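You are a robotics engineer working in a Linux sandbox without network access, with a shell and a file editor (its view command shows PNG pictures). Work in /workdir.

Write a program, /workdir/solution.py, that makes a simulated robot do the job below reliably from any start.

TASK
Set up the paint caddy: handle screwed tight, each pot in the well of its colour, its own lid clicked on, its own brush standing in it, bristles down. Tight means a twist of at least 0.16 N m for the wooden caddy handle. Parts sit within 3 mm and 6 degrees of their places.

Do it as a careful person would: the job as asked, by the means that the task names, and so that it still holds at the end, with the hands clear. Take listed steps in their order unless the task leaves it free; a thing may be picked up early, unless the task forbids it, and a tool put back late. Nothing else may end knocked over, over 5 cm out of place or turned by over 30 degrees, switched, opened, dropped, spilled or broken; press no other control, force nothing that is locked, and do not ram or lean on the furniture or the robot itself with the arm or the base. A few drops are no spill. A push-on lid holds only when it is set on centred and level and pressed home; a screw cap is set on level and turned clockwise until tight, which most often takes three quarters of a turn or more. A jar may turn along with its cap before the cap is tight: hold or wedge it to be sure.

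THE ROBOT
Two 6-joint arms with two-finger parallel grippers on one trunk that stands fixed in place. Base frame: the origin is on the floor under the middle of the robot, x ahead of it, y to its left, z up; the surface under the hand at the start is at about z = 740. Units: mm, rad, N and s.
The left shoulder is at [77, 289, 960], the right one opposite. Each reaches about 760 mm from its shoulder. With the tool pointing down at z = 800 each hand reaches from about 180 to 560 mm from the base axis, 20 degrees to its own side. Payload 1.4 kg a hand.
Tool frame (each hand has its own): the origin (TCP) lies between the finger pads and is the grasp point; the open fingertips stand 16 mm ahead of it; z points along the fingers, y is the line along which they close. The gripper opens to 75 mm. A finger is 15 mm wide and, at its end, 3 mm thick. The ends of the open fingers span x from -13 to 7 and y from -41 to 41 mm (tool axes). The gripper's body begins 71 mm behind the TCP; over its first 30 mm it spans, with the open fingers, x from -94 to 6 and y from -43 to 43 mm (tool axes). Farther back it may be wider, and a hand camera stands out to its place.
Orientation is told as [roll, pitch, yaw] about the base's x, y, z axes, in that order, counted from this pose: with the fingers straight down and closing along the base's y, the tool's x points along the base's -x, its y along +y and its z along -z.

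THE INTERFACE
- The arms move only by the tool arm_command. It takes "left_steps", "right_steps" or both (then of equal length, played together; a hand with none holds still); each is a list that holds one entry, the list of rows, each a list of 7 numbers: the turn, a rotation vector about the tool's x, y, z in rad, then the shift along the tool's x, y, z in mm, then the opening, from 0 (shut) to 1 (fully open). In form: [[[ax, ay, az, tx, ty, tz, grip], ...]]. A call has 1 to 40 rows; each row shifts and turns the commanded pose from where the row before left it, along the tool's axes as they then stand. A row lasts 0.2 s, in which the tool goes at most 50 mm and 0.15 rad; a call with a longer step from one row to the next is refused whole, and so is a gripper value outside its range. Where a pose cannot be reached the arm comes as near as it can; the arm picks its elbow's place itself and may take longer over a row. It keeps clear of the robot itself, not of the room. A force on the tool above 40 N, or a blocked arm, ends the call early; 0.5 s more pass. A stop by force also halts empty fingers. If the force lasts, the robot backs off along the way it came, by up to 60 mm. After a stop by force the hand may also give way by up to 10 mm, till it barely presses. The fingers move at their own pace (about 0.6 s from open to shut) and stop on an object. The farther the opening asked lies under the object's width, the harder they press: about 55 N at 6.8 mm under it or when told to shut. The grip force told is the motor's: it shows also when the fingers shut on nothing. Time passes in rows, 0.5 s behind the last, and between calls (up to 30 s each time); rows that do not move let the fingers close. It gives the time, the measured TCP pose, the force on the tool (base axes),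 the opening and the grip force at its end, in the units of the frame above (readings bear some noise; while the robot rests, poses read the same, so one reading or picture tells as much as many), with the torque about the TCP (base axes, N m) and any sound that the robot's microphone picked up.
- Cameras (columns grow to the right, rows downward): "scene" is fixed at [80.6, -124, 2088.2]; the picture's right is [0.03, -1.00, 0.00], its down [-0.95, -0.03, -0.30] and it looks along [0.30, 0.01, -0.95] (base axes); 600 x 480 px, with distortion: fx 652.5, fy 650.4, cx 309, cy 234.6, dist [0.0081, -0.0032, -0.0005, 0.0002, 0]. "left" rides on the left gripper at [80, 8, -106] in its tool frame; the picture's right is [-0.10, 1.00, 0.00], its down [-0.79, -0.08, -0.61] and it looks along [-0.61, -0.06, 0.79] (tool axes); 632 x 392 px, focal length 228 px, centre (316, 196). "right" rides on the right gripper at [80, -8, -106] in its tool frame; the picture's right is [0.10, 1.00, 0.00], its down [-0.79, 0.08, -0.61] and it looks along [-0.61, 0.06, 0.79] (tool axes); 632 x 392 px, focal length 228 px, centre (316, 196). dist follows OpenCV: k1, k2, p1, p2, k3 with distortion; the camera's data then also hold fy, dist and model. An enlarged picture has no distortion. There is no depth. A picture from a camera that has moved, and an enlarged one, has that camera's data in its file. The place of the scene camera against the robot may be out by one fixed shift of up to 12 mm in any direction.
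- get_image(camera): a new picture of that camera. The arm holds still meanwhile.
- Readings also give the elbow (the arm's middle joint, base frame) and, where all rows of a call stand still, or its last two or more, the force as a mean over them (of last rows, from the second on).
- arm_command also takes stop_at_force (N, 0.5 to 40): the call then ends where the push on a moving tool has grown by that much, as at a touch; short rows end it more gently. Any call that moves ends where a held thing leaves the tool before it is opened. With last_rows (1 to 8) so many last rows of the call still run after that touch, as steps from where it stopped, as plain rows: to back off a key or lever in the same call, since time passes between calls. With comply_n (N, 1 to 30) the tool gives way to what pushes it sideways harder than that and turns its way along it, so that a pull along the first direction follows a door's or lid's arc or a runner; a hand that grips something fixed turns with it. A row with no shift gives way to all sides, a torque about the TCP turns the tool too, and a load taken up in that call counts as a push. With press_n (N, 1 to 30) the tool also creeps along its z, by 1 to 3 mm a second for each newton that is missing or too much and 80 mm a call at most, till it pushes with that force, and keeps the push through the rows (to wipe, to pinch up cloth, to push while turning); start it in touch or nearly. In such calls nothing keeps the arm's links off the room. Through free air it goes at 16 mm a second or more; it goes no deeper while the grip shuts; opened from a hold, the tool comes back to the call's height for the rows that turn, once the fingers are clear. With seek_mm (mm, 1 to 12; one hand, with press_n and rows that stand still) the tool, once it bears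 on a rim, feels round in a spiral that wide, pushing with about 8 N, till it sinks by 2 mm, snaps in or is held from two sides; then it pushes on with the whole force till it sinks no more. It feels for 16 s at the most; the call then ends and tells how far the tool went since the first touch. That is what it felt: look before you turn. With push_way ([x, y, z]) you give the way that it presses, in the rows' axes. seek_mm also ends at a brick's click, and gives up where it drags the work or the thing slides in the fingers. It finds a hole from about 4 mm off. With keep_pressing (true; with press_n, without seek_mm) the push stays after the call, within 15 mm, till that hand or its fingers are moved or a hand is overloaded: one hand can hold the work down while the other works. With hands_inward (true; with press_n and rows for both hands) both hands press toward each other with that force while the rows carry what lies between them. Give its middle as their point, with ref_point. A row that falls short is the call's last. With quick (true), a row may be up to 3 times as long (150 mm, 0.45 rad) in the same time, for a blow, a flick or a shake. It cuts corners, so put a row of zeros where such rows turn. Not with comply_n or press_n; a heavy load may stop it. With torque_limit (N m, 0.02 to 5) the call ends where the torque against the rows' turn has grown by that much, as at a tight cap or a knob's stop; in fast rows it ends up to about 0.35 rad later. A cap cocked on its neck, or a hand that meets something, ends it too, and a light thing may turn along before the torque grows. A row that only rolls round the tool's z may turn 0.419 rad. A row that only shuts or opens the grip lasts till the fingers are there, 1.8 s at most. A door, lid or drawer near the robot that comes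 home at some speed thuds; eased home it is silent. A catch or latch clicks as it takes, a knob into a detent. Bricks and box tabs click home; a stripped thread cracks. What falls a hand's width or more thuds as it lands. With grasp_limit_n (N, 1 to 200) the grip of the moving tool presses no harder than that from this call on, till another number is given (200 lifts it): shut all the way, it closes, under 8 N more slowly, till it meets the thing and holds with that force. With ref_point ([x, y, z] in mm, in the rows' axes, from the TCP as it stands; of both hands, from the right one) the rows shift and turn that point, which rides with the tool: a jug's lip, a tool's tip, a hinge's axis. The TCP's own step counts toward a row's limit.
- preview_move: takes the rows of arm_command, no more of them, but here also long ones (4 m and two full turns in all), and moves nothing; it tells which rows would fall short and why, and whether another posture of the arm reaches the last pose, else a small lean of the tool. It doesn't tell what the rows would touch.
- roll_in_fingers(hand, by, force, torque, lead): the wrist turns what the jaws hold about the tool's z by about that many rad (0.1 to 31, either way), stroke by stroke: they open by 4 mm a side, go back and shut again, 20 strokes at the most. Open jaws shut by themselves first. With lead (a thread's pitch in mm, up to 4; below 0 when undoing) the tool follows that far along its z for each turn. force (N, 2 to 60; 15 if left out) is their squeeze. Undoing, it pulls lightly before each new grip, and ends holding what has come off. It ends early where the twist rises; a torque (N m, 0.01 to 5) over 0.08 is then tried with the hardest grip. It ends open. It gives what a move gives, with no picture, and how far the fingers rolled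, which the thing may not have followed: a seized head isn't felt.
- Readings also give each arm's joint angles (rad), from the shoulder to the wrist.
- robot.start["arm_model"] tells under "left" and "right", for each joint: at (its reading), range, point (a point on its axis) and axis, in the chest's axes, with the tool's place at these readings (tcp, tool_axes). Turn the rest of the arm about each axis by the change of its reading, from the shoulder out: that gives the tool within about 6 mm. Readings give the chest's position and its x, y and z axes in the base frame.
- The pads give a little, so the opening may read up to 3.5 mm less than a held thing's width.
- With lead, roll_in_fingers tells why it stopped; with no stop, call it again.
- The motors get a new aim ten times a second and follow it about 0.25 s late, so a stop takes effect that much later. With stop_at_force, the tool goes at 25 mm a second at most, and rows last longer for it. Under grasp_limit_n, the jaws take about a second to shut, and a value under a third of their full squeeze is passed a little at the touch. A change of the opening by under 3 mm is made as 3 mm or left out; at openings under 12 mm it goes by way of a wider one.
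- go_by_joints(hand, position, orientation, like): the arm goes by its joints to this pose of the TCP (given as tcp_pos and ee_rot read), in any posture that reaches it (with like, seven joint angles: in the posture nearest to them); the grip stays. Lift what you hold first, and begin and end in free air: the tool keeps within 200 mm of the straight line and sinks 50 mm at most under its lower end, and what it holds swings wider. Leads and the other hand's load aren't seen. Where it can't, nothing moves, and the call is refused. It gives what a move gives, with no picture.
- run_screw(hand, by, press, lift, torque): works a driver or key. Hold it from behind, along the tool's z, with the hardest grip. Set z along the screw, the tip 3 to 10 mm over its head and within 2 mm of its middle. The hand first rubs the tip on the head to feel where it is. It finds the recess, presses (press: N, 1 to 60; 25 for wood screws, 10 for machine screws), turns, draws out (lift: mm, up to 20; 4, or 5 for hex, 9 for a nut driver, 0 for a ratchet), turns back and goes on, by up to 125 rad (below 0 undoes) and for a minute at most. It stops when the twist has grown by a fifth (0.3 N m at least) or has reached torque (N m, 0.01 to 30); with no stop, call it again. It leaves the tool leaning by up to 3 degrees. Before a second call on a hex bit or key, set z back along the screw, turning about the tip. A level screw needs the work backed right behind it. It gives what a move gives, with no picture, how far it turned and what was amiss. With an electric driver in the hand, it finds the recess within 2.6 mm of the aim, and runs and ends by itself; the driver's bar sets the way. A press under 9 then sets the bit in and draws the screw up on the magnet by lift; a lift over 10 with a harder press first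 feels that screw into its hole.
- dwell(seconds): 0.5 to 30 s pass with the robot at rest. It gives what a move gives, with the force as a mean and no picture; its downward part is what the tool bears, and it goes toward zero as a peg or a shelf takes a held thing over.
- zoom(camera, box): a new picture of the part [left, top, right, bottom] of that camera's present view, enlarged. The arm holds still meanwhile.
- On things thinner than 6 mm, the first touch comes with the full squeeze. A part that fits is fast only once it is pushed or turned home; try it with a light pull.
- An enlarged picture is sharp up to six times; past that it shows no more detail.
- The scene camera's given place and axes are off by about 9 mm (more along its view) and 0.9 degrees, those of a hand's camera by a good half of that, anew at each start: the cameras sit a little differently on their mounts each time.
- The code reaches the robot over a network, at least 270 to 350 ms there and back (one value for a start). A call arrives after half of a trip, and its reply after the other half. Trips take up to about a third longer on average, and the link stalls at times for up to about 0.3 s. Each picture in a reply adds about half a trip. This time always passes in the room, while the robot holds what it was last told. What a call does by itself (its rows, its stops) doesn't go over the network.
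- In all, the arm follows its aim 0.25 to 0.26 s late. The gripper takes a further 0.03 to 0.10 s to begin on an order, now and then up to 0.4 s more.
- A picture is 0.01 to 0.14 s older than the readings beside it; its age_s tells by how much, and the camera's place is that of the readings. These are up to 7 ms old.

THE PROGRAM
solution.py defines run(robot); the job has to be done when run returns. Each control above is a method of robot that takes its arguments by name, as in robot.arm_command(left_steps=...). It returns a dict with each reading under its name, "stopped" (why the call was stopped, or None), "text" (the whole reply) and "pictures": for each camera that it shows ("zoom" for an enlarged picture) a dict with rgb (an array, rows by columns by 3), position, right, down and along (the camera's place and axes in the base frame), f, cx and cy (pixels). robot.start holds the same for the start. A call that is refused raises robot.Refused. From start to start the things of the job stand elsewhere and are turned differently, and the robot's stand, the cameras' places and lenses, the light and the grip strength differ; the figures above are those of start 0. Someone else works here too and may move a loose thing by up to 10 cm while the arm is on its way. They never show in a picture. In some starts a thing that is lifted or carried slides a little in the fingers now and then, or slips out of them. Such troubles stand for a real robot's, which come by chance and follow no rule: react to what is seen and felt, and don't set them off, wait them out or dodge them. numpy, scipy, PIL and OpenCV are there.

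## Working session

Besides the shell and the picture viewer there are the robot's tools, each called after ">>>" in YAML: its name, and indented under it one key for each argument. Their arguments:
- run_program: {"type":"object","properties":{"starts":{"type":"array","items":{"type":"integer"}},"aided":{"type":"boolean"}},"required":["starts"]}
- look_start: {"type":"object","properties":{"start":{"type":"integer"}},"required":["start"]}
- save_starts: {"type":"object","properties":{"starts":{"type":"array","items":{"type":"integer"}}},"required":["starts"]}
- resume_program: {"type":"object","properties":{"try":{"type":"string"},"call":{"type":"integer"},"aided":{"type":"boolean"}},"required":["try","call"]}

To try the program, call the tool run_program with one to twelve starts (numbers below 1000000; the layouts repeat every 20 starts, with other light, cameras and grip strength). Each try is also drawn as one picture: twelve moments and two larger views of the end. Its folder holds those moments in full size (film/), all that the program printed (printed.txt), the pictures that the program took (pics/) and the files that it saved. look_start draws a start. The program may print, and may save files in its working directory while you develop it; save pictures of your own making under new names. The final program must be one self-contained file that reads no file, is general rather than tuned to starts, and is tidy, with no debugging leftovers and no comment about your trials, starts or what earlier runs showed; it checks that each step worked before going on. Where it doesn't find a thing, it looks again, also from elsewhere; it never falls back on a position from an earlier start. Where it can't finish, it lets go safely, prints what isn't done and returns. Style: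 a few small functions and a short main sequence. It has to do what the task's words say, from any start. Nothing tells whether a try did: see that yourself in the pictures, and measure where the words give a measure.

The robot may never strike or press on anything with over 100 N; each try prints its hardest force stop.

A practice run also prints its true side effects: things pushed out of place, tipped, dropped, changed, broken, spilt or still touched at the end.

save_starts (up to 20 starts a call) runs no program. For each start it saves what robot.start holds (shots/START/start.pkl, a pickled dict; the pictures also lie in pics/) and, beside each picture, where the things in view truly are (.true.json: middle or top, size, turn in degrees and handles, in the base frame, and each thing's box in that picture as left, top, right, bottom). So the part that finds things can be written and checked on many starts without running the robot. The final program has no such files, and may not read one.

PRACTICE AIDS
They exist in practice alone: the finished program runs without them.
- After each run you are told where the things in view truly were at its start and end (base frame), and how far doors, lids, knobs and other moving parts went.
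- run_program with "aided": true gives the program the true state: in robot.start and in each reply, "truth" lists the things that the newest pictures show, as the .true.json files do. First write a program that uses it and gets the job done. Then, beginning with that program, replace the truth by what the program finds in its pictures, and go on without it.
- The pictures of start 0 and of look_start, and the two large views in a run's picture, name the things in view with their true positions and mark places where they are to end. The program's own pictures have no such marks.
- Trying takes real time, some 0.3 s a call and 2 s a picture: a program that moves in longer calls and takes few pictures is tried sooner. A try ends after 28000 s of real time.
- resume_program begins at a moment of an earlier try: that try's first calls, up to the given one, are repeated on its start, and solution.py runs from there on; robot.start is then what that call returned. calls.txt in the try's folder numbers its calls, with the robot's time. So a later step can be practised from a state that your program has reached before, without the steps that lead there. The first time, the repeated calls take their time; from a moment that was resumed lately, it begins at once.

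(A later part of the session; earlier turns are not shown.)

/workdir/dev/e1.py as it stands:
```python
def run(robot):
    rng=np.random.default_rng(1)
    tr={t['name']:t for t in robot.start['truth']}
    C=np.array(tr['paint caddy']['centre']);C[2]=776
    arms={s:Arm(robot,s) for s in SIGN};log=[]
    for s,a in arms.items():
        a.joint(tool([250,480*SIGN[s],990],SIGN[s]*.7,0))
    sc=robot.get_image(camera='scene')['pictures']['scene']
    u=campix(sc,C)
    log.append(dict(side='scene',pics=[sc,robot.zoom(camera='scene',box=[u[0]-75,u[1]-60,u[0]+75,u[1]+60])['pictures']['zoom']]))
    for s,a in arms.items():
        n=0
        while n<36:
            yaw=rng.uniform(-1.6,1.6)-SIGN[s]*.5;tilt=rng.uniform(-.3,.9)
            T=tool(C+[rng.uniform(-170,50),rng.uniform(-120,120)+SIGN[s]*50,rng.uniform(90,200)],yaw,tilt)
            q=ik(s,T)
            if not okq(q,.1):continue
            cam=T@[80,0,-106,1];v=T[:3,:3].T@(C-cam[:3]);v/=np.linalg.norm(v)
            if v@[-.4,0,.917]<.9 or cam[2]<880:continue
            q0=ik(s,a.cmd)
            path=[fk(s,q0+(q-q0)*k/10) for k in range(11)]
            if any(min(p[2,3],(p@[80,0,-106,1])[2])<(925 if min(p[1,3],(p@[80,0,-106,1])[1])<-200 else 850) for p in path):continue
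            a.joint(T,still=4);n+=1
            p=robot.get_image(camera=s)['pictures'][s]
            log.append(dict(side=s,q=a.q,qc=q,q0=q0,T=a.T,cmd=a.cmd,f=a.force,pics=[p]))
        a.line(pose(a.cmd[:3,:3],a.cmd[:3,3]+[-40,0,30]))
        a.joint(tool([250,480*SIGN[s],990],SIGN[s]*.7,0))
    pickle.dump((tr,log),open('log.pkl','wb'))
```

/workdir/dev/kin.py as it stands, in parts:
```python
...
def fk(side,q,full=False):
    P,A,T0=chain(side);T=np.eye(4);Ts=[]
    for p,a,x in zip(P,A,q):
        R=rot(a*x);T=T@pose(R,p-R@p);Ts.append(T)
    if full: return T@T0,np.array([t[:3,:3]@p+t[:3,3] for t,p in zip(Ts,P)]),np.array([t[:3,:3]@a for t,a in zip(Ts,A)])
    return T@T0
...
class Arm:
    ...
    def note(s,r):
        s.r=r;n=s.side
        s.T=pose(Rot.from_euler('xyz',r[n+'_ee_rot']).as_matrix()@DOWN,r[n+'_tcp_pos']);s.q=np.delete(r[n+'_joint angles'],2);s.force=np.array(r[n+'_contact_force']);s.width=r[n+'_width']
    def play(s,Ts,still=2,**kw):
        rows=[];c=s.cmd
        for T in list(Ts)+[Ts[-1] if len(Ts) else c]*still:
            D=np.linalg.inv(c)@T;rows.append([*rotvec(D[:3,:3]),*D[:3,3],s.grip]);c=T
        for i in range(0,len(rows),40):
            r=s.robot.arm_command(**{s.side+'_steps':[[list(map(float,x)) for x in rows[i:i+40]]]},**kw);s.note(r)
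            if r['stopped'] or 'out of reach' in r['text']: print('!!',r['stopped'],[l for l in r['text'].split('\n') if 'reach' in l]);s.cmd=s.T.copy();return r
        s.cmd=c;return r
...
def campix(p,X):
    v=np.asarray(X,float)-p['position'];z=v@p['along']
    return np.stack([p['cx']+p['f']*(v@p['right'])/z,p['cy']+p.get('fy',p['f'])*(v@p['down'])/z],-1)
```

```bash
mkdir -p /workdir/src; cd /workdir/src; cat > p1_base.py <<'E'
"""Set up the paint caddy: handle, pots, lids, brushes.

Each arm first calibrates itself on the caddy. Parts are found by fitting their outlines in the
hand cameras' pictures, moved with planned tilted grasps, and checked after every step.
Units: mm, rad, N. Poses are 4 x 4 matrices in the base frame.
"""
import cv2
import numpy as np
from numpy.linalg import inv, norm
from scipy.ndimage import uniform_filter1d
from scipy.spatial.transform import Rotation

TABLE = 740.0
UP = np.array([0.0, 0.0, 1.0])
SIDES = {"left": 1, "right": -1}
COLOURS = ("red", "yellow", "green", "blue")


class Trouble(Exception):
    """A step did not work out."""


# ---------------------------------------------------------------- geometry

def rot(vector):
    return Rotation.from_rotvec(np.array(vector, float)).as_matrix()


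def rotvec(matrix):
    return Rotation.from_matrix(matrix).as_rotvec()


def about(axis, angle):
    """Rotation matrices about x (0), y (1) or z (2) for an array of angles."""
    i, j = (axis + 1) % 3, (axis + 2) % 3
    R = np.zeros(np.shape(angle) + (3, 3))
    R[..., axis, axis] = 1
    R[..., i, i] = R[..., j, j] = np.cos(angle)
    R[..., j, i] = np.sin(angle)
    R[..., i, j] = -np.sin(angle)
    return R


def pose(R=np.eye(3), p=(0, 0, 0)):
    T = np.zeros(np.broadcast_shapes(np.shape(R)[:-2], np.shape(p)[:-1]) + (4, 4))
    T[..., :3, :3], T[..., :3, 3], T[..., 3, 3] = R, p, 1
    return T


def apply(T, points):
    return np.asarray(points, float) @ np.swapaxes(T[..., :3, :3], -1, -2) + (
        T[..., :3, 3] if np.ndim(points) == 1 else T[..., None, :3, 3])


def shifted(T, offset):
    return pose(T[..., :3, :3], T[..., :3, 3] + offset)


def nudged(T, x):
    """The pose moved by a shift and a rotation vector along its own axes."""
    return T @ pose(rot(x[3:]), x[:3])


def difference(A, B):
    """The inverse of nudged: what takes pose A to pose B."""
    D = inv(A) @ B
    return np.concatenate([D[..., :3, 3], rotvec(D[..., :3, :3])], -1)


def unit(v):
    return v / np.maximum(norm(v, axis=-1, keepdims=True), 1e-9)


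def tool_pose(position, yaw=0.0, tilt=0.0):
    """Fingers closing level, pointing down but for a tilt toward the direction yaw."""
    return pose(about(2, yaw) @ about(1, np.pi - np.asarray(tilt)), position)


def between(A, B, step=20.0, turn=0.1):
    """Poses along the straight way from A to B, without A."""
    x = difference(A, B)
    n = int(max(norm(x[:3]) / step, norm(x[3:]) / turn)) + 1
    return np.array([nudged(A, x * k / n) for k in range(1, n + 1)])


def jacobian(f, x, steps):
    value = f(x)
    return value, np.column_stack([(f(x + d) - value) / d.sum() for d in np.diag(steps)])


# ---------------------------------------------------------------- the arms

LOW = np.array([-2.5, -1.45, 0.5, -1.48, 0.15, -2.0])
HIGH = np.array([2.9, 2.0, 2.95, 1.48, 3.0, 2.0])
WRIST = np.array([-44.0, 0.0, -166.3])                         # in the tool frame
FRICTION = np.array([3.5, 20, 16, 12, 13, 9.5]) / 1000         # a joint trails its aim by this
BACKLASH = np.radians([0.15, 0.08, 0.03, 0.05, 0.12, 0.05])
SAG = np.radians([0, 1.2, 0.6, 4.5, 5.5, 0]) / 1000            # per mm of the hand's lever


def frames(side, q):
    """Tool pose, and a point and the axis of each joint, for joint angles q."""
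    s = SIDES[side]
    q = np.moveaxis(np.asarray(q, float), -1, 0)
    links = [about(2, -s * q[0])]
    for axis, angle in ((1, q[1]), (1, q[2]), (1, q[3]), (0, -s * q[4]), (1, q[5])):
        links.append(links[-1] @ about(axis, angle))
    points = [np.broadcast_to([60.0, 300.0 * s, 960.0], q.shape[1:] + (3,))]
    for R, length in zip(links, ([20, 0, 0], [0, 0, 264], [-60, 0, 245], [0, 0, 74], [0, 0, 0])):
        points.append(points[-1] + R @ np.array(length, float))
    axes = [R[..., k] * sign for R, k, sign in zip(links, (2, 1, 1, 1, 0, 1), (-s, 1, 1, 1, -s, 1))]
    R = links[-1] @ about(0, s * np.pi / 2)
    return pose(R, points[-1] - R @ WRIST), np.stack(points, -2), np.stack(axes, -2)


def forward(side, q):
    return frames(side, q)[0]


def inverse(side, T):
    """Joint angles for tool poses; the elbow comes out straight where they are too far."""
    s = SIDES[side]
    x, y, height = np.moveaxis(apply(T, WRIST) - [60, 300 * s, 960], -1, 0)
    swing = np.arctan2(y, x)
    R = about(2, -swing) @ T[..., :3, :3]
    pitch = np.arctan2(R[..., 0, 2], R[..., 2, 2]) % (2 * np.pi)
    yaw = np.arccos(np.clip(-s * R[..., 1, 2], -1, 1))
    rest = about(0, s * yaw) @ about(1, -pitch) @ R
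    out, up = np.hypot(x, y) - 20 - 74 * np.sin(pitch), height - 74 * np.cos(pitch)
    fore = np.hypot(60, 245)
    bend = np.arccos(np.clip((out ** 2 + up ** 2 - 264 ** 2 - fore ** 2) / (528 * fore), -1, 1))
    lift = np.arctan2(out, up) - np.arctan2(fore * np.sin(bend), 264 + fore * np.cos(bend))
    elbow = bend + np.arctan2(60, 245)
    roll = np.arctan2(-rest[..., 2, 0], rest[..., 0, 0])
    return np.stack([-s * swing, lift, elbow, pitch - lift - elbow, yaw, roll], -1)


class Arm:
    """One arm, moved by true poses: offsets, sag, backlash and friction are allowed for."""

    def __init__(self, robot, side):
        self.robot, self.side = robot, side
        self.errors = np.zeros(13)        # joint offsets, the camera's seat, extra sag
        self.slack = np.zeros(6)
        self.way = np.zeros(6)
        self.q = np.delete(robot.start[side + "_joint angles"], 2)
        self.note(robot.start)
        self.aim = self.q.copy()
        self.opening = 75.0
        self.load = None
        self.mount = inv(forward(side, self.q)) @ camera_pose(robot.start["pictures"][side])

    def note(self, reply, passed=()):
        for q in [*passed, np.delete(reply[self.side + "_joint angles"], 2)]:
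            self.slack = np.clip(self.slack - (q - self.q), -BACKLASH, BACKLASH)
            self.q = q
        self.force = np.array(reply.get(self.side + "_mean force", reply[self.side + "_contact_force"]))
        self.width = reply[self.side + "_width"]
        self.reply = reply

    def bending(self, q, errors):
        """True joint angles less their readings, backlash aside."""
        T, points, axes = frames(self.side, q)
        lever = np.cross(apply(T, [-35, 0, -100])[..., None, :] - points, -UP)
        return errors[:6] + SAG * (1 + errors[12]) * (lever * axes).sum(-1)

    @property
    def tool(self):
        return forward(self.side, self.q + self.slack + self.bending(self.q, self.errors))

    def camera(self, q, errors):
        return nudged(forward(self.side, q + self.bending(q, errors)) @ self.mount, errors[6:12])

    @property
    def eye(self):
        """The camera's true pose in the tool frame."""
        return nudged(self.mount, self.errors[6:12])

    def joints(self, T):
        q = inverse(self.side, T)
        return q - self.bending(q, self.errors)

    def room(self, T):
        """How far the nearest joint is from its limit at these poses; below 0 is out of reach."""
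        q = self.joints(T)
        return np.minimum(q - LOW, HIGH - q).min(-1)

    def send(self, aims, **options):
        """Play joint aims as rows. Returns the last reply."""
        poses = forward(self.side, np.vstack([self.aim, aims]))
        rows = []
        for A, B in zip(poses, poses[1:]):
            parts = between(A, B, 48, 0.145)
            rows += [[*x[3:], *x[:3], self.opening / 75]
                     for x in difference(np.concatenate([[A], parts[:-1]]), parts).tolist()]
        for first in range(0, len(rows), 40):
            reply = self.robot.arm_command(**{self.side + "_steps": [rows[first:first + 40]]}, **options)
            if reply["stopped"] or "out of reach" in reply["text"]:
                self.note(reply)
                self.aim, self.way = self.q.copy(), np.zeros(6)
                return reply
        self.aim = np.array(aims[-1])
        return reply

    def follow(self, path, still=2, **options):
        """Move through joint angles, leading each joint by its friction."""
        lead, slack, last, aims, passed = self.aim - self.q, self.slack, self.q + self.slack, [], []
        bias = lead - self.way * FRICTION
        for q in path:
            moving = abs(q - last) > 0.0007
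            self.way = np.where(moving, np.sign(q - last), self.way)
            slack = np.where(moving, -self.way * BACKLASH, slack)
            last = np.where(moving, q, last)
            passed.append(last - slack)
            aims.append(passed[-1] + bias + self.way * FRICTION)
        reply = self.send(aims + aims[-1:] * still, **options)
        if not reply["stopped"]:
            self.note(reply, passed[:-1])
        return reply

    def line(self, T, step=20.0, **options):
        return self.follow(self.joints(between(self.tool, T, step)), **options)

    def swing(self, T):
        """Go to a pose with all joints turning evenly."""
        start, end = self.q + self.slack, self.joints(T)
        share = np.linspace(0, 1, int(abs(end - start).max() / 0.09) + 4)[1:, None]
        return self.follow(start + (end - start) * (share + share ** 2 * (3 - 2 * share)) / 2)

    def settle(self, T, within=1.0):
        for _ in range(4):
            if norm(self.tool[:3, 3] - T[:3, 3]) < within:
                break
            self.line(T)

    def grip(self, opening, **options):
        self.opening = float(np.clip(opening, 0, 75))
        self.note(self.send([self.aim] * 2, **options))


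def camera_pose(picture):
    axes = np.column_stack([picture[k] for k in ("right", "down", "along")])
    return pose(Rotation.from_matrix(axes).as_matrix(), picture["position"])
E
cd ../dev; cat > t.py <<'E'
import sys;sys.path.insert(0,'../src')
from p1_base import *
import kin,pickle,types
np.set_printoptions(precision=2,suppress=True,linewidth=220)
for side in SIDES:
    q=np.random.uniform([-1,0,.4,-.5,.3,-2],[1,1,1.5,1.5,2.8,2],(5,6))
    print(abs(forward(side,q)-[kin.fk(side,x) for x in q]).max(),abs(inverse(side,forward(side,q))-q).max(),abs(frames(side,q)[2][0]-kin.fk(side,q[0],True)[2]).max())
print(tool_pose([1,2,3],.3,.4)-kin.tool([1,2,3],.3,.4))
M0=pose(rot([0,0,np.radians(-89)]),[441,6,776.])
rb=types.SimpleNamespace(start=pickle.load(open('../shots/1/start.pkl','rb')))
for run in ['1','21','41']:
  obs=pickle.load(open(f'obs{run}.pkl','rb'))
  for side in SIDES:
    a=Arm(rb,side);O=[o for o in obs if o['side']==side and o['frac']>.8]
    Q=np.array([inverse(side,o['Tread']@inv(a.mount))-BACKLASH*np.sign(o['q']-o['q0']) for o in O]);Z=np.array([inv(o['Tc'])@shifted(M0,[0,0,-6]) for o in O])
    def err(x): return difference(Z,inv(np.array([a.camera(q,x[:13]) for q in Q]))@nudged(M0,np.r_[x[13:16],0,0,x[16]]))
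    sig=np.r_[[.05]*6,7,7,7,.007,.007,.007,.3,1,1,5,.01];x=np.zeros(17)
    for it in range(3):
        r,J=jacobian(lambda x:np.r_[(err(x)/[.7,.7,.7,.002,.002,.002]).ravel(),x/sig],x,sig*1e-3);x-=np.linalg.lstsq(J,r,rcond=None)[0]
    E=err(x);print(run,side,E[:,:3].std(0),np.degrees(E[:,3:].std(0)),np.degrees(x[:6]),x[6:9],np.degrees(x[9:12]),x[12],x[13:16])
E
python3 t.py
```

```text
4.547473508864641e-13 1.3322676295501878e-15 2.220446049250313e-16
5.684341886080801e-13 8.881784197001252e-16 3.3306690738754696e-16
[[-0.  0.  0.  0.]
 [ 0.  0.  0.  0.]
 [-0.  0. -0.  0.]
 [ 0.  0.  0.  0.]]
1 left [0.83 0.73 0.92] [0.11 0.18 0.2 ] [-1.32 -0.35  0.22  0.01 -2.13  3.82] [ 4.89 -0.61  0.69] [-0.56  0.17 -0.  ] -0.3197385614939602 [ 1.62  1.74 -4.81]
1 right [0.87 0.84 1.04] [0.15 0.12 0.16] [-0.43 -0.12 -0.01  4.05  2.67 -1.42] [ -5.08   5.23 -11.04] [-0.13  0.03  0.04] -0.07052484217543148 [  8.86 -11.98   0.28]
21 left [0.89 0.68 0.92] [0.11 0.19 0.21] [-1.41 -0.5   0.26 -0.09 -2.14  3.31] [ -3.3   -2.54 -11.86] [0.14 0.44 0.29] -0.20986376524560943 [ 1.5   1.5  -4.69]
21 right [0.98 0.82 1.01] [0.15 0.13 0.19] [-0.28 -0.14  0.15  3.93  2.86 -1.7 ] [0.65 4.28 4.75] [-0.45  0.27  0.16] -0.1809919012930168 [  8.09 -10.87   0.39]
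41 left [0.91 0.78 0.95] [0.11 0.19 0.22] [-1.28 -0.3   0.24 -0.04 -2.07  3.94] [ 3.94 -1.01  0.45] [-0.28  0.36  0.15] -0.35700327954421524 [ 1.35  1.39 -4.97]
41 right [0.9  0.85 1.04] [0.17 0.12 0.17] [-0.34 -0.02 -0.    3.99  2.69 -2.1 ] [ 0.31  4.24 -2.16] [0.06 0.23 0.12] -0.1590324285147293 [  9.07 -12.18  -0.08]
```

```bash
cd /workdir/dev; cat > t.py <<'E'
import sys;sys.path.insert(0,'../src')
from p1_base import *
import kin,pickle,types
np.set_printoptions(precision=2,suppress=True,linewidth=220)
M0=pose(rot([0,0,np.radians(-89)]),[441,6,776.])
rb=types.SimpleNamespace(start=pickle.load(open('../shots/1/start.pkl','rb')))
for run in ['1','21']:
  obs=pickle.load(open(f'obs{run}.pkl','rb'))
  for side in SIDES:
    a=Arm(rb,side);O=[o for o in obs if o['side']==side and o['frac']>.8]
    S=np.array([np.sign(o['q']-o['q0']) for o in O])
    Q=np.array([inverse(side,o['Tread']@inv(a.mount)) for o in O]);Z=np.array([inv(o['Tc'])@shifted(M0,[0,0,-6]) for o in O])
    def cams(x,dq=0):
        q=Q+dq-S*(BACKLASH+x[19:25]);T,P,A=frames(side,q);lev=(np.cross(apply(T,[-35,0,-100])[:,None]-P,-UP)*A).sum(-1)
        return shifted(forward(side,q+a.bending(q,x[:13])+lev*x[25:31])@a.mount@nudged(np.eye(4),x[6:12]),x[13:16])
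    def err(x,dq=0): return difference(Z,inv(cams(x,dq))@nudged(M0,np.r_[0,0,0,x[16:19]]))
    for mode in ['base','tilt','back','sag','all']:
      e=lambda m,v:v if mode in(m,'all') else 1e-9
      sig=np.r_[[.05]*6,7,7,7,.007,.007,.007,.3,15,15,15,[e('tilt',.01)]*2,.003,[e('back',.002)]*6,[e('sag',5e-5)]*6];x=np.zeros(31)
      Jq=np.stack([(err(x,d)-err(x))/1e-5 for d in np.eye(6)*1e-5],-1)
      W=np.array([np.linalg.cholesky(inv(o['cov']*2+j@j.T*.001**2)).T for o,j in zip(O,Jq)])
      for it in range(3):
        r,J=jacobian(lambda x:np.r_[(W@err(x)[...,None]).ravel(),x/sig],x,sig*1e-3);x-=np.linalg.lstsq(J*sig,r,rcond=None)[0]*sig
      E=err(x);print(run,side,mode,'chi %.2f'%r.std(),E[:,:3].std(0),np.degrees(E[:,3:].std(0)),np.degrees(x[:6]),x[6:9],'sag %.2f'%x[12],x[13:16],{'tilt':np.degrees(x[16:18]),'back':np.degrees(x[19:25]+BACKLASH),'sag':np.degrees(x[25:31]+SAG*(1+x[12]))*1000}.get(mode,''))
      if mode=='base':
        q=np.delete(rb.start[side+'_joint angles'],2);print('   start err',forward(side,q+a.bending(q,x[:13]))[:3,3]+x[13:16]-forward(side,q)[:3,3])
E
python3 t.py
```

```text
1 left base chi 1.19 [0.86 0.73 0.83] [0.1  0.16 0.18] [-1.03 -0.13  0.21 -0.04 -2.18  3.73] [ 5.42  0.15 -0.14] sag -0.26 [0.17 3.16 5.61] 
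   start err [-0.22 -1.89  3.39]
1 left tilt chi 0.68 [0.61 0.57 0.32] [0.13 0.08 0.1 ] [-0.88  0.45  0.02  0.15 -2.59  4.04] [ 5.51  0.3  -0.19] sag -0.17 [4.4  4.93 9.6 ] [-1.15 -0.05]
1 left back chi 1.14 [0.8  0.74 0.8 ] [0.1  0.13 0.18] [-1.03 -0.33  0.39 -0.05 -2.17  3.73] [ 5.5   0.28 -0.23] sag -0.23 [0.71 2.67 5.17] [0.12 0.04 0.06 0.04 0.08 0.01]
1 left sag chi 1.12 [0.76 0.73 0.83] [0.1  0.13 0.18] [-1.02 -1.    0.61  0.2  -2.11  3.75] [ 5.55  1.11 -0.95] sag -0.29 [1.01 2.36 2.62] [-0.    2.27 -0.89  4.02 -1.75 -0.09]
1 left all chi 0.63 [0.59 0.53 0.25] [0.11 0.06 0.09] [-0.89 -0.16  0.6   0.2  -2.59  4.03] [ 5.56  0.49 -0.39] sag -0.07 [5.19 4.37 8.11] 
1 right base chi 1.10 [0.72 0.84 0.88] [0.17 0.1  0.14] [ 0.48 -0.38  0.31  4.12  2.62 -1.39] [ -5.64   4.73 -11.37] sag 0.00 [18.47  4.81 -0.2 ] 
   start err [ 1.44 -5.77  1.78]
1 right tilt chi 0.76 [0.61 0.64 0.42] [0.13 0.08 0.08] [ 0.6  -0.37  0.21  4.21  2.15 -1.2 ] [ -5.59   5.07 -11.39] sag 0.10 [20.85  2.26 -0.02] [-0.53  0.39]
1 right back chi 1.05 [0.71 0.82 0.79] [0.16 0.1  0.14] [ 0.48 -0.29  0.24  4.03  2.63 -1.39] [ -5.64   4.74 -11.26] sag 0.06 [17.99  4.51  0.42] [0.15 0.12 0.   0.02 0.08 0.06]
1 right sag chi 1.08 [0.71 0.84 0.85] [0.17 0.11 0.14] [ 0.5  -0.24  0.89  4.15  2.62 -1.36] [ -5.63   4.55 -11.31] sag 0.07 [18.58  4.71 -0.42] [ 0.    0.79 -1.82  7.19  5.58  0.07]
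1 right all chi 0.72 [0.59 0.64 0.27] [0.13 0.08 0.08] [ 0.58 -0.5   0.64  4.16  2.17 -1.22] [ -5.6    5.04 -11.37] sag 0.09 [20.61  2.33 -0.44] 
21 left base chi 1.26 [0.95 0.7  0.84] [0.11 0.17 0.19] [-1.   -0.19  0.3  -0.18 -2.19  3.18] [ -2.67  -1.6  -13.05] sag -0.29 [1.06 3.69 5.45] 
   start err [ 0.83 -0.98  3.07]
21 left tilt chi 0.68 [0.63 0.5  0.38] [0.12 0.07 0.09] [-0.85  0.54  0.09  0.02 -2.59  3.49] [ -2.59  -1.48 -12.92] sag -0.12 [ 5.83  5.21 11.07] [-1.34  0.07]
21 left back chi 1.19 [0.84 0.71 0.78] [0.1  0.14 0.18] [-1.02 -0.39  0.49 -0.21 -2.18  3.16] [ -2.59  -1.34 -13.25] sag -0.26 [1.56 3.14 4.9 ] [0.13 0.04 0.07 0.02 0.06 0.01]
21 left sag chi 1.17 [0.82 0.66 0.82] [0.08 0.14 0.19] [-1.   -1.18  0.81  0.1  -2.11  3.19] [ -2.5   -0.52 -13.95] sag -0.33 [1.96 2.78 2.03] [-0.    2.41 -1.33  4.34 -2.99 -0.09]
21 left all chi 0.63 [0.59 0.47 0.28] [0.09 0.06 0.09] [-0.86 -0.    0.76  0.02 -2.59  3.48] [ -2.55  -1.3  -13.16] sag -0.03 [6.52 4.63 9.72] 
21 right base chi 1.15 [0.83 0.89 0.84] [0.19 0.11 0.17] [ 0.43 -0.32  0.5   3.94  2.82 -1.68] [0.03 3.44 4.63] sag -0.12 [16.3   5.33  0.74] 
   start err [-0.42 -6.21  1.89]
21 right tilt chi 0.78 [0.64 0.62 0.39] [0.15 0.08 0.08] [ 0.58 -0.28  0.38  4.02  2.29 -1.45] [0.1  3.78 4.62] sag -0.02 [18.94  2.27  0.97] [-0.59  0.43]
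21 right back chi 1.11 [0.81 0.87 0.77] [0.18 0.11 0.17] [ 0.43 -0.23  0.4   3.89  2.83 -1.68] [0.03 3.43 4.7 ] sag -0.08 [15.88  5.07  1.15] [0.16 0.11 0.   0.02 0.08 0.05]
21 right sag chi 1.14 [0.84 0.88 0.85] [0.19 0.12 0.17] [ 0.45 -0.02  0.72  3.89  2.82 -1.66] [0.04 3.18 4.8 ] sag 0.01 [16.17  5.08  1.29] [ 0.    0.46 -0.48  5.29  5.42  0.02]
21 right all chi 0.73 [0.6  0.61 0.29] [0.14 0.09 0.08] [ 0.56 -0.16  0.72  3.94  2.29 -1.47] [0.11 3.6  4.76] sag 0.11 [18.87  2.45  1.9 ] 
```

```bash
cd /workdir/src; python3 - <<'E'
s=open('p1_base.py').read()
s=s.replace("""        self.errors = np.zeros(13)        # joint offsets, the camera's seat, extra sag
""","""        self.errors = np.zeros(18)        # joint offsets, camera seat, sag, base shift and lean
""")
a=s.index("    @property\n    def tool(self)");b=s.index("    def room(self")
s=s[:a]+'''    def base(self, errors):
        shoulder = pose(p=[60, 300 * SIDES[self.side], 960])
        return nudged(shoulder, [*errors[13:], 0]) @ inv(shoulder)

    def at(self, q, errors=None):
        """The tool's true pose at these joint readings."""
        errors = self.errors if errors is None else errors
        return self.base(errors) @ forward(self.side, q + self.bending(q, errors))

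    @property
    def tool(self):
        return self.at(self.q + self.slack)

    @property
    def eye(self):
        """The camera's true pose in the tool frame."""
        return nudged(self.mount, self.errors[6:12])

    def joints(self, T):
        q = inverse(self.side, inv(self.base(self.errors)) @ T)
        return q - self.bending(q, self.errors)

'''+s[b:]
s=s.replace('''        q = self.joints(T)
        return np.minimum''','''        q = self.joints(T)
        q[..., 2] -= np.clip(self.errors[2], None, 0) * -1
        return np.minimum''').replace("        q[..., 2] -= np.clip(self.errors[2], None, 0) * -1\n","")
open('p1_base.py','w').write(s)
E
cat > p2_vision.py <<'E'


# ---------------------------------------------------------------- seeing

TINTS = {"red": (1, 14, 0.45, 1.2), "yellow": (50, 11, 0.55, 1.2),      # hue, its spread,
         "green": (123, 35, 0.28, 1.2), "blue": (222, 30, 0.35, 1.2),   # saturation from, to
         "pale": (42, 12, 0.17, 0.45), "brown": (28, 9, 0.3, 0.62)}


def ramp(x, width):
    return np.clip(x / width + 0.5, 0, 1)


def sample(image, pixels):
    pixels = pixels.astype(np.float32)
    return cv2.remap(image, pixels[..., 0], pixels[..., 1], cv2.INTER_LINEAR)


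class View:
    """A picture with its camera's pose. Pixels that are not free are hidden by the hand."""

    def __init__(self, picture, T, white=None):
        rgb = picture["rgb"].astype(np.float32)
        if white is None:
            top, bottom = rgb.max(2), rgb.min(2)
            grey = (bottom > 0.7 * top) & (top < 250)
            white = np.median(rgb[grey & (top >= np.percentile(top[grey], 50))], 0)
        self.T, self.white = T, white
        self.f = np.array([picture["f"], picture.get("fy", picture["f"])])
        self.centre = np.array([picture["cx"], picture["cy"]]) - 0.5
        self.light = cv2.GaussianBlur((rgb / white) ** 2.2, (0, 0), 0.6)
        self.hsv = cv2.cvtColor(cv2.GaussianBlur(rgb / white, (0, 0), 0.6), cv2.COLOR_RGB2HSV)
        self.free = np.ones(rgb.shape[:2], np.float32)
        self.maps = {}
        self.rgb = picture["rgb"]  # DEV

    def map(self, tint):
        """How much each pixel looks like this tint, from 0 to 1."""
        if tint not in self.maps:
            hue, spread, low, high = TINTS[tint]
            H, S, V = np.moveaxis(self.hsv, 2, 0)
            lit = ramp(V - 0.6, 0.3) if tint == "pale" else ramp(V - 0.1, 0.08)
            self.maps[tint] = (ramp(spread - abs((H - hue + 180) % 360 - 180), spread * 0.4)
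                               * ramp(S - low, 0.1) * ramp(high - S, 0.1) * lit)
        return self.maps[tint]

    def pixels(self, points):
        v = (points - self.T[:3, 3]) @ self.T[:3, :3]
        u = v[..., :2] / np.maximum(v[..., 2:], 1) * self.f + self.centre
        return np.where(v[..., 2:] > 1, np.clip(u, -2e4, 2e4), -2e4)

    def rays(self, pixels):
        u = (np.asarray(pixels, float) - self.centre) / self.f
        return unit(np.concatenate([u, np.ones_like(u[..., :1])], -1) @ self.T[:3, :3].T)

    def on_level(self, pixels, z):
        rays = self.rays(pixels)
        return self.T[:3, 3] + rays * (z - self.T[2, 3]) / np.minimum(rays[..., 2:], -1e-3)

    def scale(self, point):
        """Pixels per mm at this point."""
        return self.f[0] / max((point - self.T[:3, 3]) @ self.T[:3, 2], 30)

    def cover(self, hulls, margin=0):
        """The pixels that these convex sets of points take up."""
        mask = np.zeros(self.free.shape, np.uint8)
        for points in hulls:
            u = self.pixels(points)
            u = u[u[:, 0] > -2e4]
            if len(u) > 2:
                cv2.fillConvexPoly(mask, cv2.convexHull(np.int32(u * 8)), 1, shift=3)
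        return cv2.dilate(mask, np.ones((2 * int(margin) + 1,) * 2, np.uint8)) > 0

    def edges(self, tints, points, tangents, normals, reach):
        """Look across a predicted outline for where its tint ends."""
        u = self.pixels(points)
        across = unit(self.pixels(points + tangents) - u)[:, ::-1] * [1, -1]
        across *= np.sign(((self.pixels(points + normals) - u) * across).sum(1))[:, None]
        offsets = np.arange(-reach - 4, reach + 4.1, 0.5)
        spots = u[:, None] + across[:, None] * offsets[:, None]
        contrast = norm(np.gradient(sample(self.light, spots), axis=1), axis=2)
        inside = np.zeros_like(contrast)
        for tint in set(tints):
            inside[tints == tint] = sample(self.map(tint), spots[tints == tint])
        inside = uniform_filter1d(inside, 5, axis=1)
        free = uniform_filter1d(sample(self.free, spots), 13, axis=1) > 0.99
        drop = np.clip(np.roll(inside, 4, 1) - np.roll(inside, -4, 1), 0, 1) * free * (abs(offsets) <= reach)
        row = np.arange(len(u))
        best = np.argmax(drop * contrast ** 0.3 * np.exp(-0.5 * (offsets / reach) ** 2), 1).clip(4, len(offsets) - 5)
        found = drop[row, best] > 0.3
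        best += np.argmax(contrast[row[:, None], best[:, None] + np.arange(-2, 3)], 1) - 2
        a, b, c = (contrast[row, best + k] for k in (-1, 0, 1))
        offset = offsets[best] + np.clip((c - a) / np.maximum(2 * b - a - c, 1e-6), -2, 2) / 4
        return u + across * offset[:, None], across, found, free[:, len(offsets) // 2]


class Fit:
    """A thing's pose, refined until its outline lies on the edges in the views.

    spread is how far the guess may be off along and about the thing's own axes.
    """

    def __init__(self, thing, views, guess, spread, reach=8.0):
        spread, x = np.maximum(spread, 1e-6), np.zeros(6)
        for share in (1, 0.7, 0.5, 0.3, 0.15, 0.08, 0):
            T, seen, self.visible = nudged(guess, x), [], 0
            for view in views:
                tints, points, tangents, normals = thing.outline(apply(inv(T), view.T[:3, 3]))
                span = max(reach * share * view.scale(T[:3, 3]), 3)
                u, across, found, free = view.edges(tints, apply(T, points), tangents @ T[:3, :3].T,
                                                    normals @ T[:3, :3].T, min(span, 60))
                seen.append((view, points[found], u[found], across[found], max(span / 4, 0.7)))
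                self.visible += free.sum()

            def misses(x):
                T = nudged(guess, x)
                return np.concatenate([((view.pixels(apply(T, points)) - u) * across).sum(1) / width
                                       for view, points, u, across, width in seen])

            for _ in range(3):
                miss, J = jacobian(misses, x, [1e-2] * 3 + [1e-4] * 3)
                weighted = J.T / (1 + miss ** 2) ** 1.5
                self.covariance = inv(weighted @ J + np.diag(spread ** -2.0))
                x = x - self.covariance @ (weighted @ miss + x / spread ** 2)
        self.pose = nudged(guess, x)
        self.count = int((abs(misses(x)) < 2).sum())
        self.share = self.count / max(self.visible, 1)
        self.seen = seen  # DEV

    def good(self, count=25, share=0.5):
        return self.count >= count and self.share >= share


def ellipse(x, y, a, b, n):
    t = np.linspace(0, 2 * np.pi, n, endpoint=False)
    return np.c_[x + a * np.cos(t), y + b * np.sin(t), 0 * t], unit(np.c_[b * np.cos(t), a * np.sin(t), 0 * t])


class Caddy:
    """Its frame lies in the middle of its top, x along it."""
    HALF, HEIGHT, ROW = np.array([175.6, 45.7]), 36.0, 6.05
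    WELLS = (-137.0, -62.0, 62.0, 137.0)

    def __init__(self):
        self.pose = None
        self.colours = list(COLOURS)
        self.filled = set()

    def outline(self, eye):
        parts = []
        for colour, x in zip(self.colours, self.WELLS):
            points, normals = ellipse(x, self.ROW, 26.45, 26.45, 32)
            parts += [("pale", points, -normals), (colour, *ellipse(x, -33.35, 19.65, 8.95, 20))]
        for sign in (1, -1):
            for axis, n in ((0, 10), (1, 40)):
                points, normals = np.zeros((2, n, 3))
                points[:, axis], normals[:, axis] = sign * self.HALF[axis], sign
                points[:, 1 - axis] = np.linspace(-1, 1, n) * (self.HALF[1 - axis] - 9)
                parts.append(("pale", points, normals))
        tints = np.concatenate([[tint] * len(points) for tint, points, _ in parts])
        points, normals = (np.vstack([part[k] for part in parts]) for k in (1, 2))
        return tints, points, np.cross(normals, UP), normals

    def search(self, view, middle, span, yaws, scales=(1,)):
        """The pose near middle at which the caddy's top best matches the view, seen from above."""
        cell, half = 4.0, 48
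        xs, ys = (middle[k] + np.arange(-span[k] - cell * half, span[k] + cell * half + 1, cell) for k in (0, 1))
        u = view.pixels(np.stack(np.meshgrid(xs, ys, [TABLE + self.HEIGHT]), -1)[:, :, 0])
        code = {"pale": (1, 0, 0), "red": (0, 1, 0), "green": (0, -1, 0), "yellow": (0, 0, 1), "blue": (0, 0, -1)}
        plan = sum(sample(view.map(tint) * view.free, u)[..., None] * np.float32(c) for tint, c in code.items())
        plan = cv2.GaussianBlur(plan, (0, 0), 1)
        grid = np.stack(np.meshgrid(*[np.arange(-half, half + 1) * cell] * 2), -1)
        best = (-np.inf, None)
        for yaw in yaws:
            for scale in scales:
                local = grid @ about(2, yaw)[:2, :2] / scale
                stencil = np.zeros(grid.shape[:2] + (3,), np.float32)
                stencil[(abs(local) < self.HALF + 12).all(-1), 0] = -1
                stencil[(abs(local) < self.HALF).all(-1), 0] = 1
                for colour, x in zip(self.colours, self.WELLS):
                    stencil[norm(local - [x, self.ROW], axis=-1) < 26, 0] = -1
                    stencil[norm((local - [x, -33]) / [20, 9], axis=-1) < 1] = 5 * np.array(code[colour])
                _, score, _, (i, j) = cv2.minMaxLoc(cv2.matchTemplate(plan, stencil, cv2.TM_CCORR) / scale ** 2)
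                if score > best[0]:
                    best = score, pose(about(2, yaw), [xs[i + half], ys[j + half], TABLE + self.HEIGHT])
        return best[1]


def levelled(T, z):
    """The upright pose at height z that is nearest to T."""
    return pose(about(2, np.arctan2(T[1, 0], T[0, 0])), [T[0, 3], T[1, 3], z])
E
cat > p3_cal.py <<'E'


def look(arm, points=None):
    """A view from the hand's camera, enlarged on these points if any are given."""
    if points is None:
        picture = arm.robot.get_image(camera=arm.side)["pictures"][arm.side]
    else:
        u = arm.lens.pixels(apply(inv(arm.tool @ arm.eye), points))
        size = np.array(arm.lens.free.shape[::-1])
        low, high = np.clip(u.min(0), 0, size), np.clip(u.max(0), 0, size)
        half = size * np.clip(((high - low) / size).max(), 0.2, 1) / 2
        middle = np.clip((low + high) / 2, half, size - half)
        picture = arm.robot.zoom(camera=arm.side, box=[*map(float, middle - half), *map(float, middle + half)])["pictures"]["zoom"]
    q = inverse(arm.side, camera_pose(picture) @ inv(arm.mount)) + arm.slack
    view = View(picture, arm.at(q) @ arm.eye, None if points is None else arm.white)
    view.q, view.tool, arm.white = q, arm.at(q), view.white
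    view.free[view.cover([apply(view.tool, h) for h in hand_hulls(arm.width)], arm.doubt * view.f[0] / 130)] = 0
    return view


def hand_hulls(width):
    finger = np.array([[7, 0, 16], [-8, 0, 16], [7, 4, 16], [-8, 4, 16], [8, 0, -71], [-60, 0, -71], [8, 40, -71], [-60, 40, -71], [8, 20, -30]])
    body = np.array([[x, y, z] for x in (-94, 8) for y in (-50, 50) for z in (-62, -170)])
    return [(finger + [0, width / 2, 0]) * [1, s, 1] for s in (1, -1)] + [body]


def solve_errors(arm, sightings, caddy):
    """Fit the arm's errors to sightings (joint readings, caddy in the camera's frame, its covariance)."""
    Q, seen, covariances = (np.array(column) for column in zip(*sightings))
    spread = np.r_[[0.04, 0.015, 0.015, 0.05, 0.05, 0.05], [7] * 3, [0.006] * 3, 0.2, [15] * 3, [0.015] * 2]

    def misses(errors, dq=0):
        return difference(seen, inv(arm.at(Q + dq, errors) @ nudged(arm.mount, errors[6:12])) @ caddy)

    loose = np.stack([misses(arm.errors, dq) - misses(arm.errors) for dq in np.eye(6) * 0.001], -1)
    weights = inv(np.linalg.cholesky(2 * covariances + loose @ loose.swapaxes(1, 2)))
    for _ in range(4):
        miss, J = jacobian(lambda e: np.r_[(weights @ misses(e)[..., None]).ravel(), e / spread],
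                           arm.errors, spread * 1e-3)
        arm.errors = arm.errors - spread * np.linalg.lstsq(J * spread, miss, rcond=None)[0]
    return norm(miss[:-len(spread)].reshape(-1, 6), axis=1)


def calibration_poses(arm, caddy, count):
    """Poses high over the table from which the caddy is in view, as unlike each other as can be."""
    rng = np.random.default_rng(0)
    n = 6000
    aim = apply(caddy.pose, [0, 0, 0])
    places = rng.uniform([220, aim[1] - 350, 930], [520, aim[1] + 350, 1010], (n, 3))
    T = tool_pose(places, rng.uniform(-2, 2, n), rng.uniform(-0.4, 0.9, n)) @ pose(about(0, rng.uniform(-0.5, 0.5, n)))
    T = T[arm.room(T) > 0.08]
    corners = apply(caddy.pose, [[x, y, 0] for x in (-150, 0, 150) for y in (-45, 45)])
    u = arm.lens.pixels(apply(inv(T @ arm.eye), corners))
    inside = ((u > [30, 15]) & (u < [600, 150])).all(-1).sum(-1)
    eye = (T @ arm.eye)[:, :3, 3]
    steep = unit(eye - aim)[:, 2]
    keep = (inside >= 4) & (eye[:, 2] > 960) & (steep > 0.45) & (eye[:, 0] > 170)
    T, q = T[keep], arm.joints(T[keep])
    gap = 1 - norm(eye[keep] - aim, axis=1) / 1000
    chosen = [int(np.argmax(gap))]
    while len(chosen) < count:
        chosen.append(int(np.argmax(norm(q[:, None] - q[chosen], axis=2).min(1) * gap)))
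    return T[[chosen[0]] + sorted(chosen[1:], key=lambda i: q[i, 5])]


def calibrate(arm, caddy):
    sightings, views = [], []
    for T in calibration_poses(arm, caddy, 10):
        arm.swing(T)
        view = look(arm)
        guess = caddy.pose
        if len(sightings) < 3:
            yaw = np.arctan2(guess[1, 0], guess[0, 0])
            guess = caddy.search(view, guess[:3, 3], (90, 90), yaw + np.linspace(-0.2, 0.2, 7), (0.88, 1, 1.14))
        fit = Fit(caddy, [view], guess, [30] * 3 + [0.1] * 3, 20)
        print('cal', arm.side, fit.count, round(fit.share, 2), difference(caddy.pose, fit.pose).round(3))  # DEV
        if fit.good(90, 0.75):
            sightings.append((view.q, inv(view.T) @ fit.pose, fit.covariance))
            m = solve_errors(arm, sightings, caddy.pose)
        views.append(view)
    print('   ', m.round(1), np.degrees(arm.errors[:6]).round(2), arm.errors[6:9].round(1), arm.errors[12:16].round(1), np.degrees(arm.errors[16:]).round(2))  # DEV
    arm.doubt = 2
    return views


def park(arm):
    s = SIDES[arm.side]
    arm.swing(tool_pose([250, 500 * s, 1000], 0.7 * s, 0.2))


def make_arms(robot):
    arms = {side: Arm(robot, side) for side in SIDES}
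    for side, arm in arms.items():
        arm.lens, arm.doubt = View(robot.start["pictures"][side], np.eye(4)), 12
        arm.white = arm.lens.white
    return arms
E
cat > ../dev/e2.py <<'E'

import pickle
def run(robot):
    np.set_printoptions(precision=2,suppress=True,linewidth=200)
    tr={t['name']:t for t in robot.start['truth']}
    arms=make_arms(robot);caddy=Caddy();t=tr['paint caddy']
    caddy.pose=pose(about(2,np.radians(t['yaw'])),[*t['centre'][:2],776])
    for a in arms.values(): park(a)
    for a in arms.values():
        calibrate(a,caddy);park(a)
    log=[]
    def shot(a,tag,pts=None):
        v=look(a,pts);log.append(dict(tag=tag,rgb=v.rgb,T=v.T,f=v.f,c=v.centre,white=v.white,tool=v.tool,width=a.width,other={s:(b.tool,b.width,b.q) for s,b in arms.items()}))
    def box(c,h): return np.array([[c[0]+x*h[0],c[1]+y*h[1],c[2]+z*h[2]] for x in(-1,1) for y in(-1,1) for z in(-1,1)])
    L,R=arms['left'],arms['right']
    # settle test and geometry
    R.swing(tool_pose([330,-150,900],.3,.5))
    for d in [(0,0,-20),(3,0,0),(-2,0,0),(0,2,0),(0,-3,0),(0,0,2),(1,1,-1),(-10,5,0),(30,0,0),(0,0,10)]:
        T=shifted(R.tool,d);o=[]
        for k in range(3):
            R.line(T);e=difference(T,R.tool);o.append(np.r_[R.tool[:3,3]-T[:3,3],np.degrees(norm(e[3:]))].round(1))
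        print(d,*o)
    R.swing(tool_pose([340,-200,930],0,.5));R.line(tool_pose([380,-170,850],.1,.35))
    shot(R,'handle',box(tr['wooden caddy handle']['centre'],[50,50,20]))
    R.line(tool_pose([400,-120,845],-.6,.7))
    shot(R,'brush',box(tr['red chubby brush']['centre'],[20,20,80]))
    R.line(tool_pose([400,-100,840],.5,.7))
    shot(R,'stud',box([493,29,776],[30,30,30]))
    shot(R,'caddy')
    R.line(tool_pose([340,-100,830],.0,.0))
    for w in (75,50,25,0):
        R.grip(w);shot(R,'fingers');shot(R,'fz',apply(R.tool,box([0,0,-5],[10,45,20])))
    R.grip(75)
    R.line(tool_pose([340,-100,930],.0,.0))
    L.swing(tool_pose([330,230,980],-1.3,.9))
    for yaw in (0,.8,1.57,2.3,-.8,-1.2):
        T=tool_pose([330,-130,930],yaw,0)
        if R.room(T)<0: print('no',yaw);continue
        R.swing(T);shot(L,'hand',box([330,-130,1030],[120,120,130]))
    pickle.dump((tr,log),open('log.pkl','wb'))
E
cat p1_base.py p2_vision.py p3_cal.py ../dev/e2.py > ../solution.py
```

```text
(no output)
```

>>> run_program:
  starts: [3]
  aided: true

```text
start 3: the program ran to its end; ended at 230 s after 111 calls; force stops 0; side effects: none; picture: runs/006_start3/film.png
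truly, at the start (base frame, mm): paint caddy middle [493.0, 29.0, 764.0], turned -87.0 degrees; red paint pot middle [330.0, 402.0, 771.0], turned 50.0 degrees; red chubby brush middle [532.0, -258.0, 822.0], turned -69.0 degrees; yellow paint pot middle [579.0, 453.0, 771.0], turned -60.0 degrees; yellow chubby brush middle [549.0, -301.0, 822.0], turned -69.0 degrees; green paint pot middle [277.0, 184.0, 771.0], turned 11.0 degrees; green chubby brush middle [565.0, -344.0, 822.0], turned -69.0 degrees; blue paint pot middle [586.0, 273.0, 771.0], turned 176.0 degrees; blue chubby brush middle [516.0, -215.0, 822.0], turned -69.0 degrees; wooden caddy handle middle [638.0, -109.0, 757.0], turned -54.0 degrees; red funnel lid middle [309.0, -100.0, 751.0], turned 134.0 degrees; yellow funnel lid middle [473.0, 262.0, 751.0], turned 53.0 degrees; green funnel lid middle [425.0, -205.0, 751.0], turned 43.0 degrees; blue funnel lid middle [371.0, 135.0, 751.0], turned -137.0 degrees; brush block middle [541.0, -280.0, 764.0], turned -69.0 degrees
truly, at the end (base frame, mm): paint caddy middle [493.0, 29.0, 764.0], turned -87.0 degrees; red paint pot middle [330.0, 402.0, 771.0], turned 50.0 degrees; red chubby brush middle [532.0, -258.0, 822.0], turned -69.0 degrees; yellow paint pot middle [579.0, 453.0, 771.0], turned -60.0 degrees; yellow chubby brush middle [549.0, -301.0, 822.0], turned -69.0 degrees; green paint pot middle [277.0, 184.0, 771.0], turned 11.0 degrees; green chubby brush middle [565.0, -344.0, 822.0], turned -69.0 degrees; blue paint pot middle [586.0, 273.0, 771.0], turned 176.0 degrees; blue chubby brush middle [516.0, -215.0, 822.0], turned -69.0 degrees; wooden caddy handle middle [638.0, -109.0, 757.0], turned -54.0 degrees; red funnel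 lid middle [309.0, -100.0, 751.0], turned 134.0 degrees; yellow funnel lid middle [473.0, 262.0, 751.0], turned 53.0 degrees; green funnel lid middle [425.0, -205.0, 751.0], turned 43.0 degrees; blue funnel lid middle [371.0, 135.0, 751.0], turned -137.0 degrees; brush block middle [541.0, -280.0, 764.0], turned -69.0 degrees
cal left 169 0.99 [  3.93 -14.81  -2.68  -0.02  -0.02   0.05]
cal left 247 0.99 [-13.68   2.63  -5.5   -0.01   0.02   0.  ]
cal left 211 0.98 [ 2.03  1.39 -0.43 -0.   -0.   -0.  ]
cal left 199 1.0 [-0.57 -1.03  0.73 -0.01  0.    0.  ]
cal left 167 1.03 [ 3.26 -1.61 -0.43 -0.   -0.   -0.  ]
cal left 247 1.0 [-1.35 -1.23 -2.97 -0.01  0.01  0.  ]
cal left 261 1.0 [ 1.54  0.01 -0.04  0.   -0.   -0.  ]
cal left 250 1.0 [ 0.41 -0.64 -0.68 -0.   -0.   -0.  ]
cal left 160 0.99 [ 0.17  1.09  0.79 -0.    0.    0.  ]
cal left 183 0.97 [ 0.51  0.31  0.88  0.   -0.   -0.  ]
    [1.5 0.8 1.4 1.5 0.6 2.  0.5 0.7 0.9 0.8] [-0.28  0.5   0.16  1.29 -0.46 -3.22] [ 2.5 -0.7  5.9] [-0.1  4.2 -2.6  2.9] [ 0.25 -1.24]
cal right 158 0.99 [11.8  -4.2  -5.65 -0.03 -0.   -0.03]
cal right 216 0.98 [ 4.98 -2.08 -1.52 -0.   -0.01 -0.  ]
cal right 119 0.99 [-3.22 -0.97  6.16  0.    0.    0.  ]
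cal right 203 1.0 [ 1.74 -0.88  0.18 -0.   -0.01 -0.  ]
cal right 291 1.0 [-1.8  -1.25  0.11  0.   -0.    0.01]
cal right 306 0.99 [ 0.96  2.12  0.65  0.    0.   -0.  ]
cal right 223 1.01 [-1.41  0.02  0.14 -0.01  0.    0.  ]
cal right 250 0.99 [-0.48 -1.63 -0.26 -0.    0.    0.  ]
cal right 173 0.99 [-0.77  0.28  0.14 -0.    0.01  0.  ]
cal right 179 0.99 [-1.    0.21  0.45  0.    0.01  0.  ]
    [1.3 0.7 0.8 1.1 1.8 2.7 0.9 1.  0.5 1.4] [ 0.27  0.03 -0.19 -0.11 -0.48 -1.52] [ 2.8 -3.9 11.4] [-0.1  1.3 -3.   3.4] [ 0.14 -0.69]
(0, 0, -20) [-1.5 -0.8 -3.3  0.8] [-0.5  2.5  3.2  1.1] [ 0.7 -2.2 -4.1  1.1]
(3, 0, 0) [-1.   2.   1.1  0.5] [ 2.2 -0.9  1.2  0.3] [ 1.  -2.4  1.4  0.7]
(-2, 0, 0) [-0.9  0.4  0.7  0.3] [-1.6 -0.1 -3.1  0.6] [1.  0.7 2.8 0.4]
(0, 2, 0) [-0.4 -1.4 -2.9  0.7] [-0.  -0.1  3.4  0.6] [-0.2  0.1 -2.8  0.3]
(0, -3, 0) [-1.   3.8  2.7  1. ] [-0.2 -1.8 -2.4  0.7] [1.3 0.8 2.3 0.7]
(0, 0, 2) [-0.4 -0.2 -1.3  0.2] [0.5 0.3 0.3 0.1] [-0.5 -0.3  0.6  0.2]
(1, 1, -1) [-1.  -0.1 -3.   0.6] [ 1.6 -1.8  2.5  0.9] [-1.4  0.2 -2.9  0.7]
(-10, 5, 0) [ 2.3 -1.   3.5  0.9] [-1.9 -0.9 -4.1  0.9] [0.3 3.2 3.8 0.9]
(30, 0, 0) [-0.5  1.1 -2.   0.5] [-0.7 -1.4  0.8  0.5] [-0.   1.  -1.7  0.5]
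(0, 0, 10) [-0.3 -0.2  2.6  0.5] [ 0.3  0.4 -2.3  0.6] [-0.2 -0.1  1.2  0.2]
```

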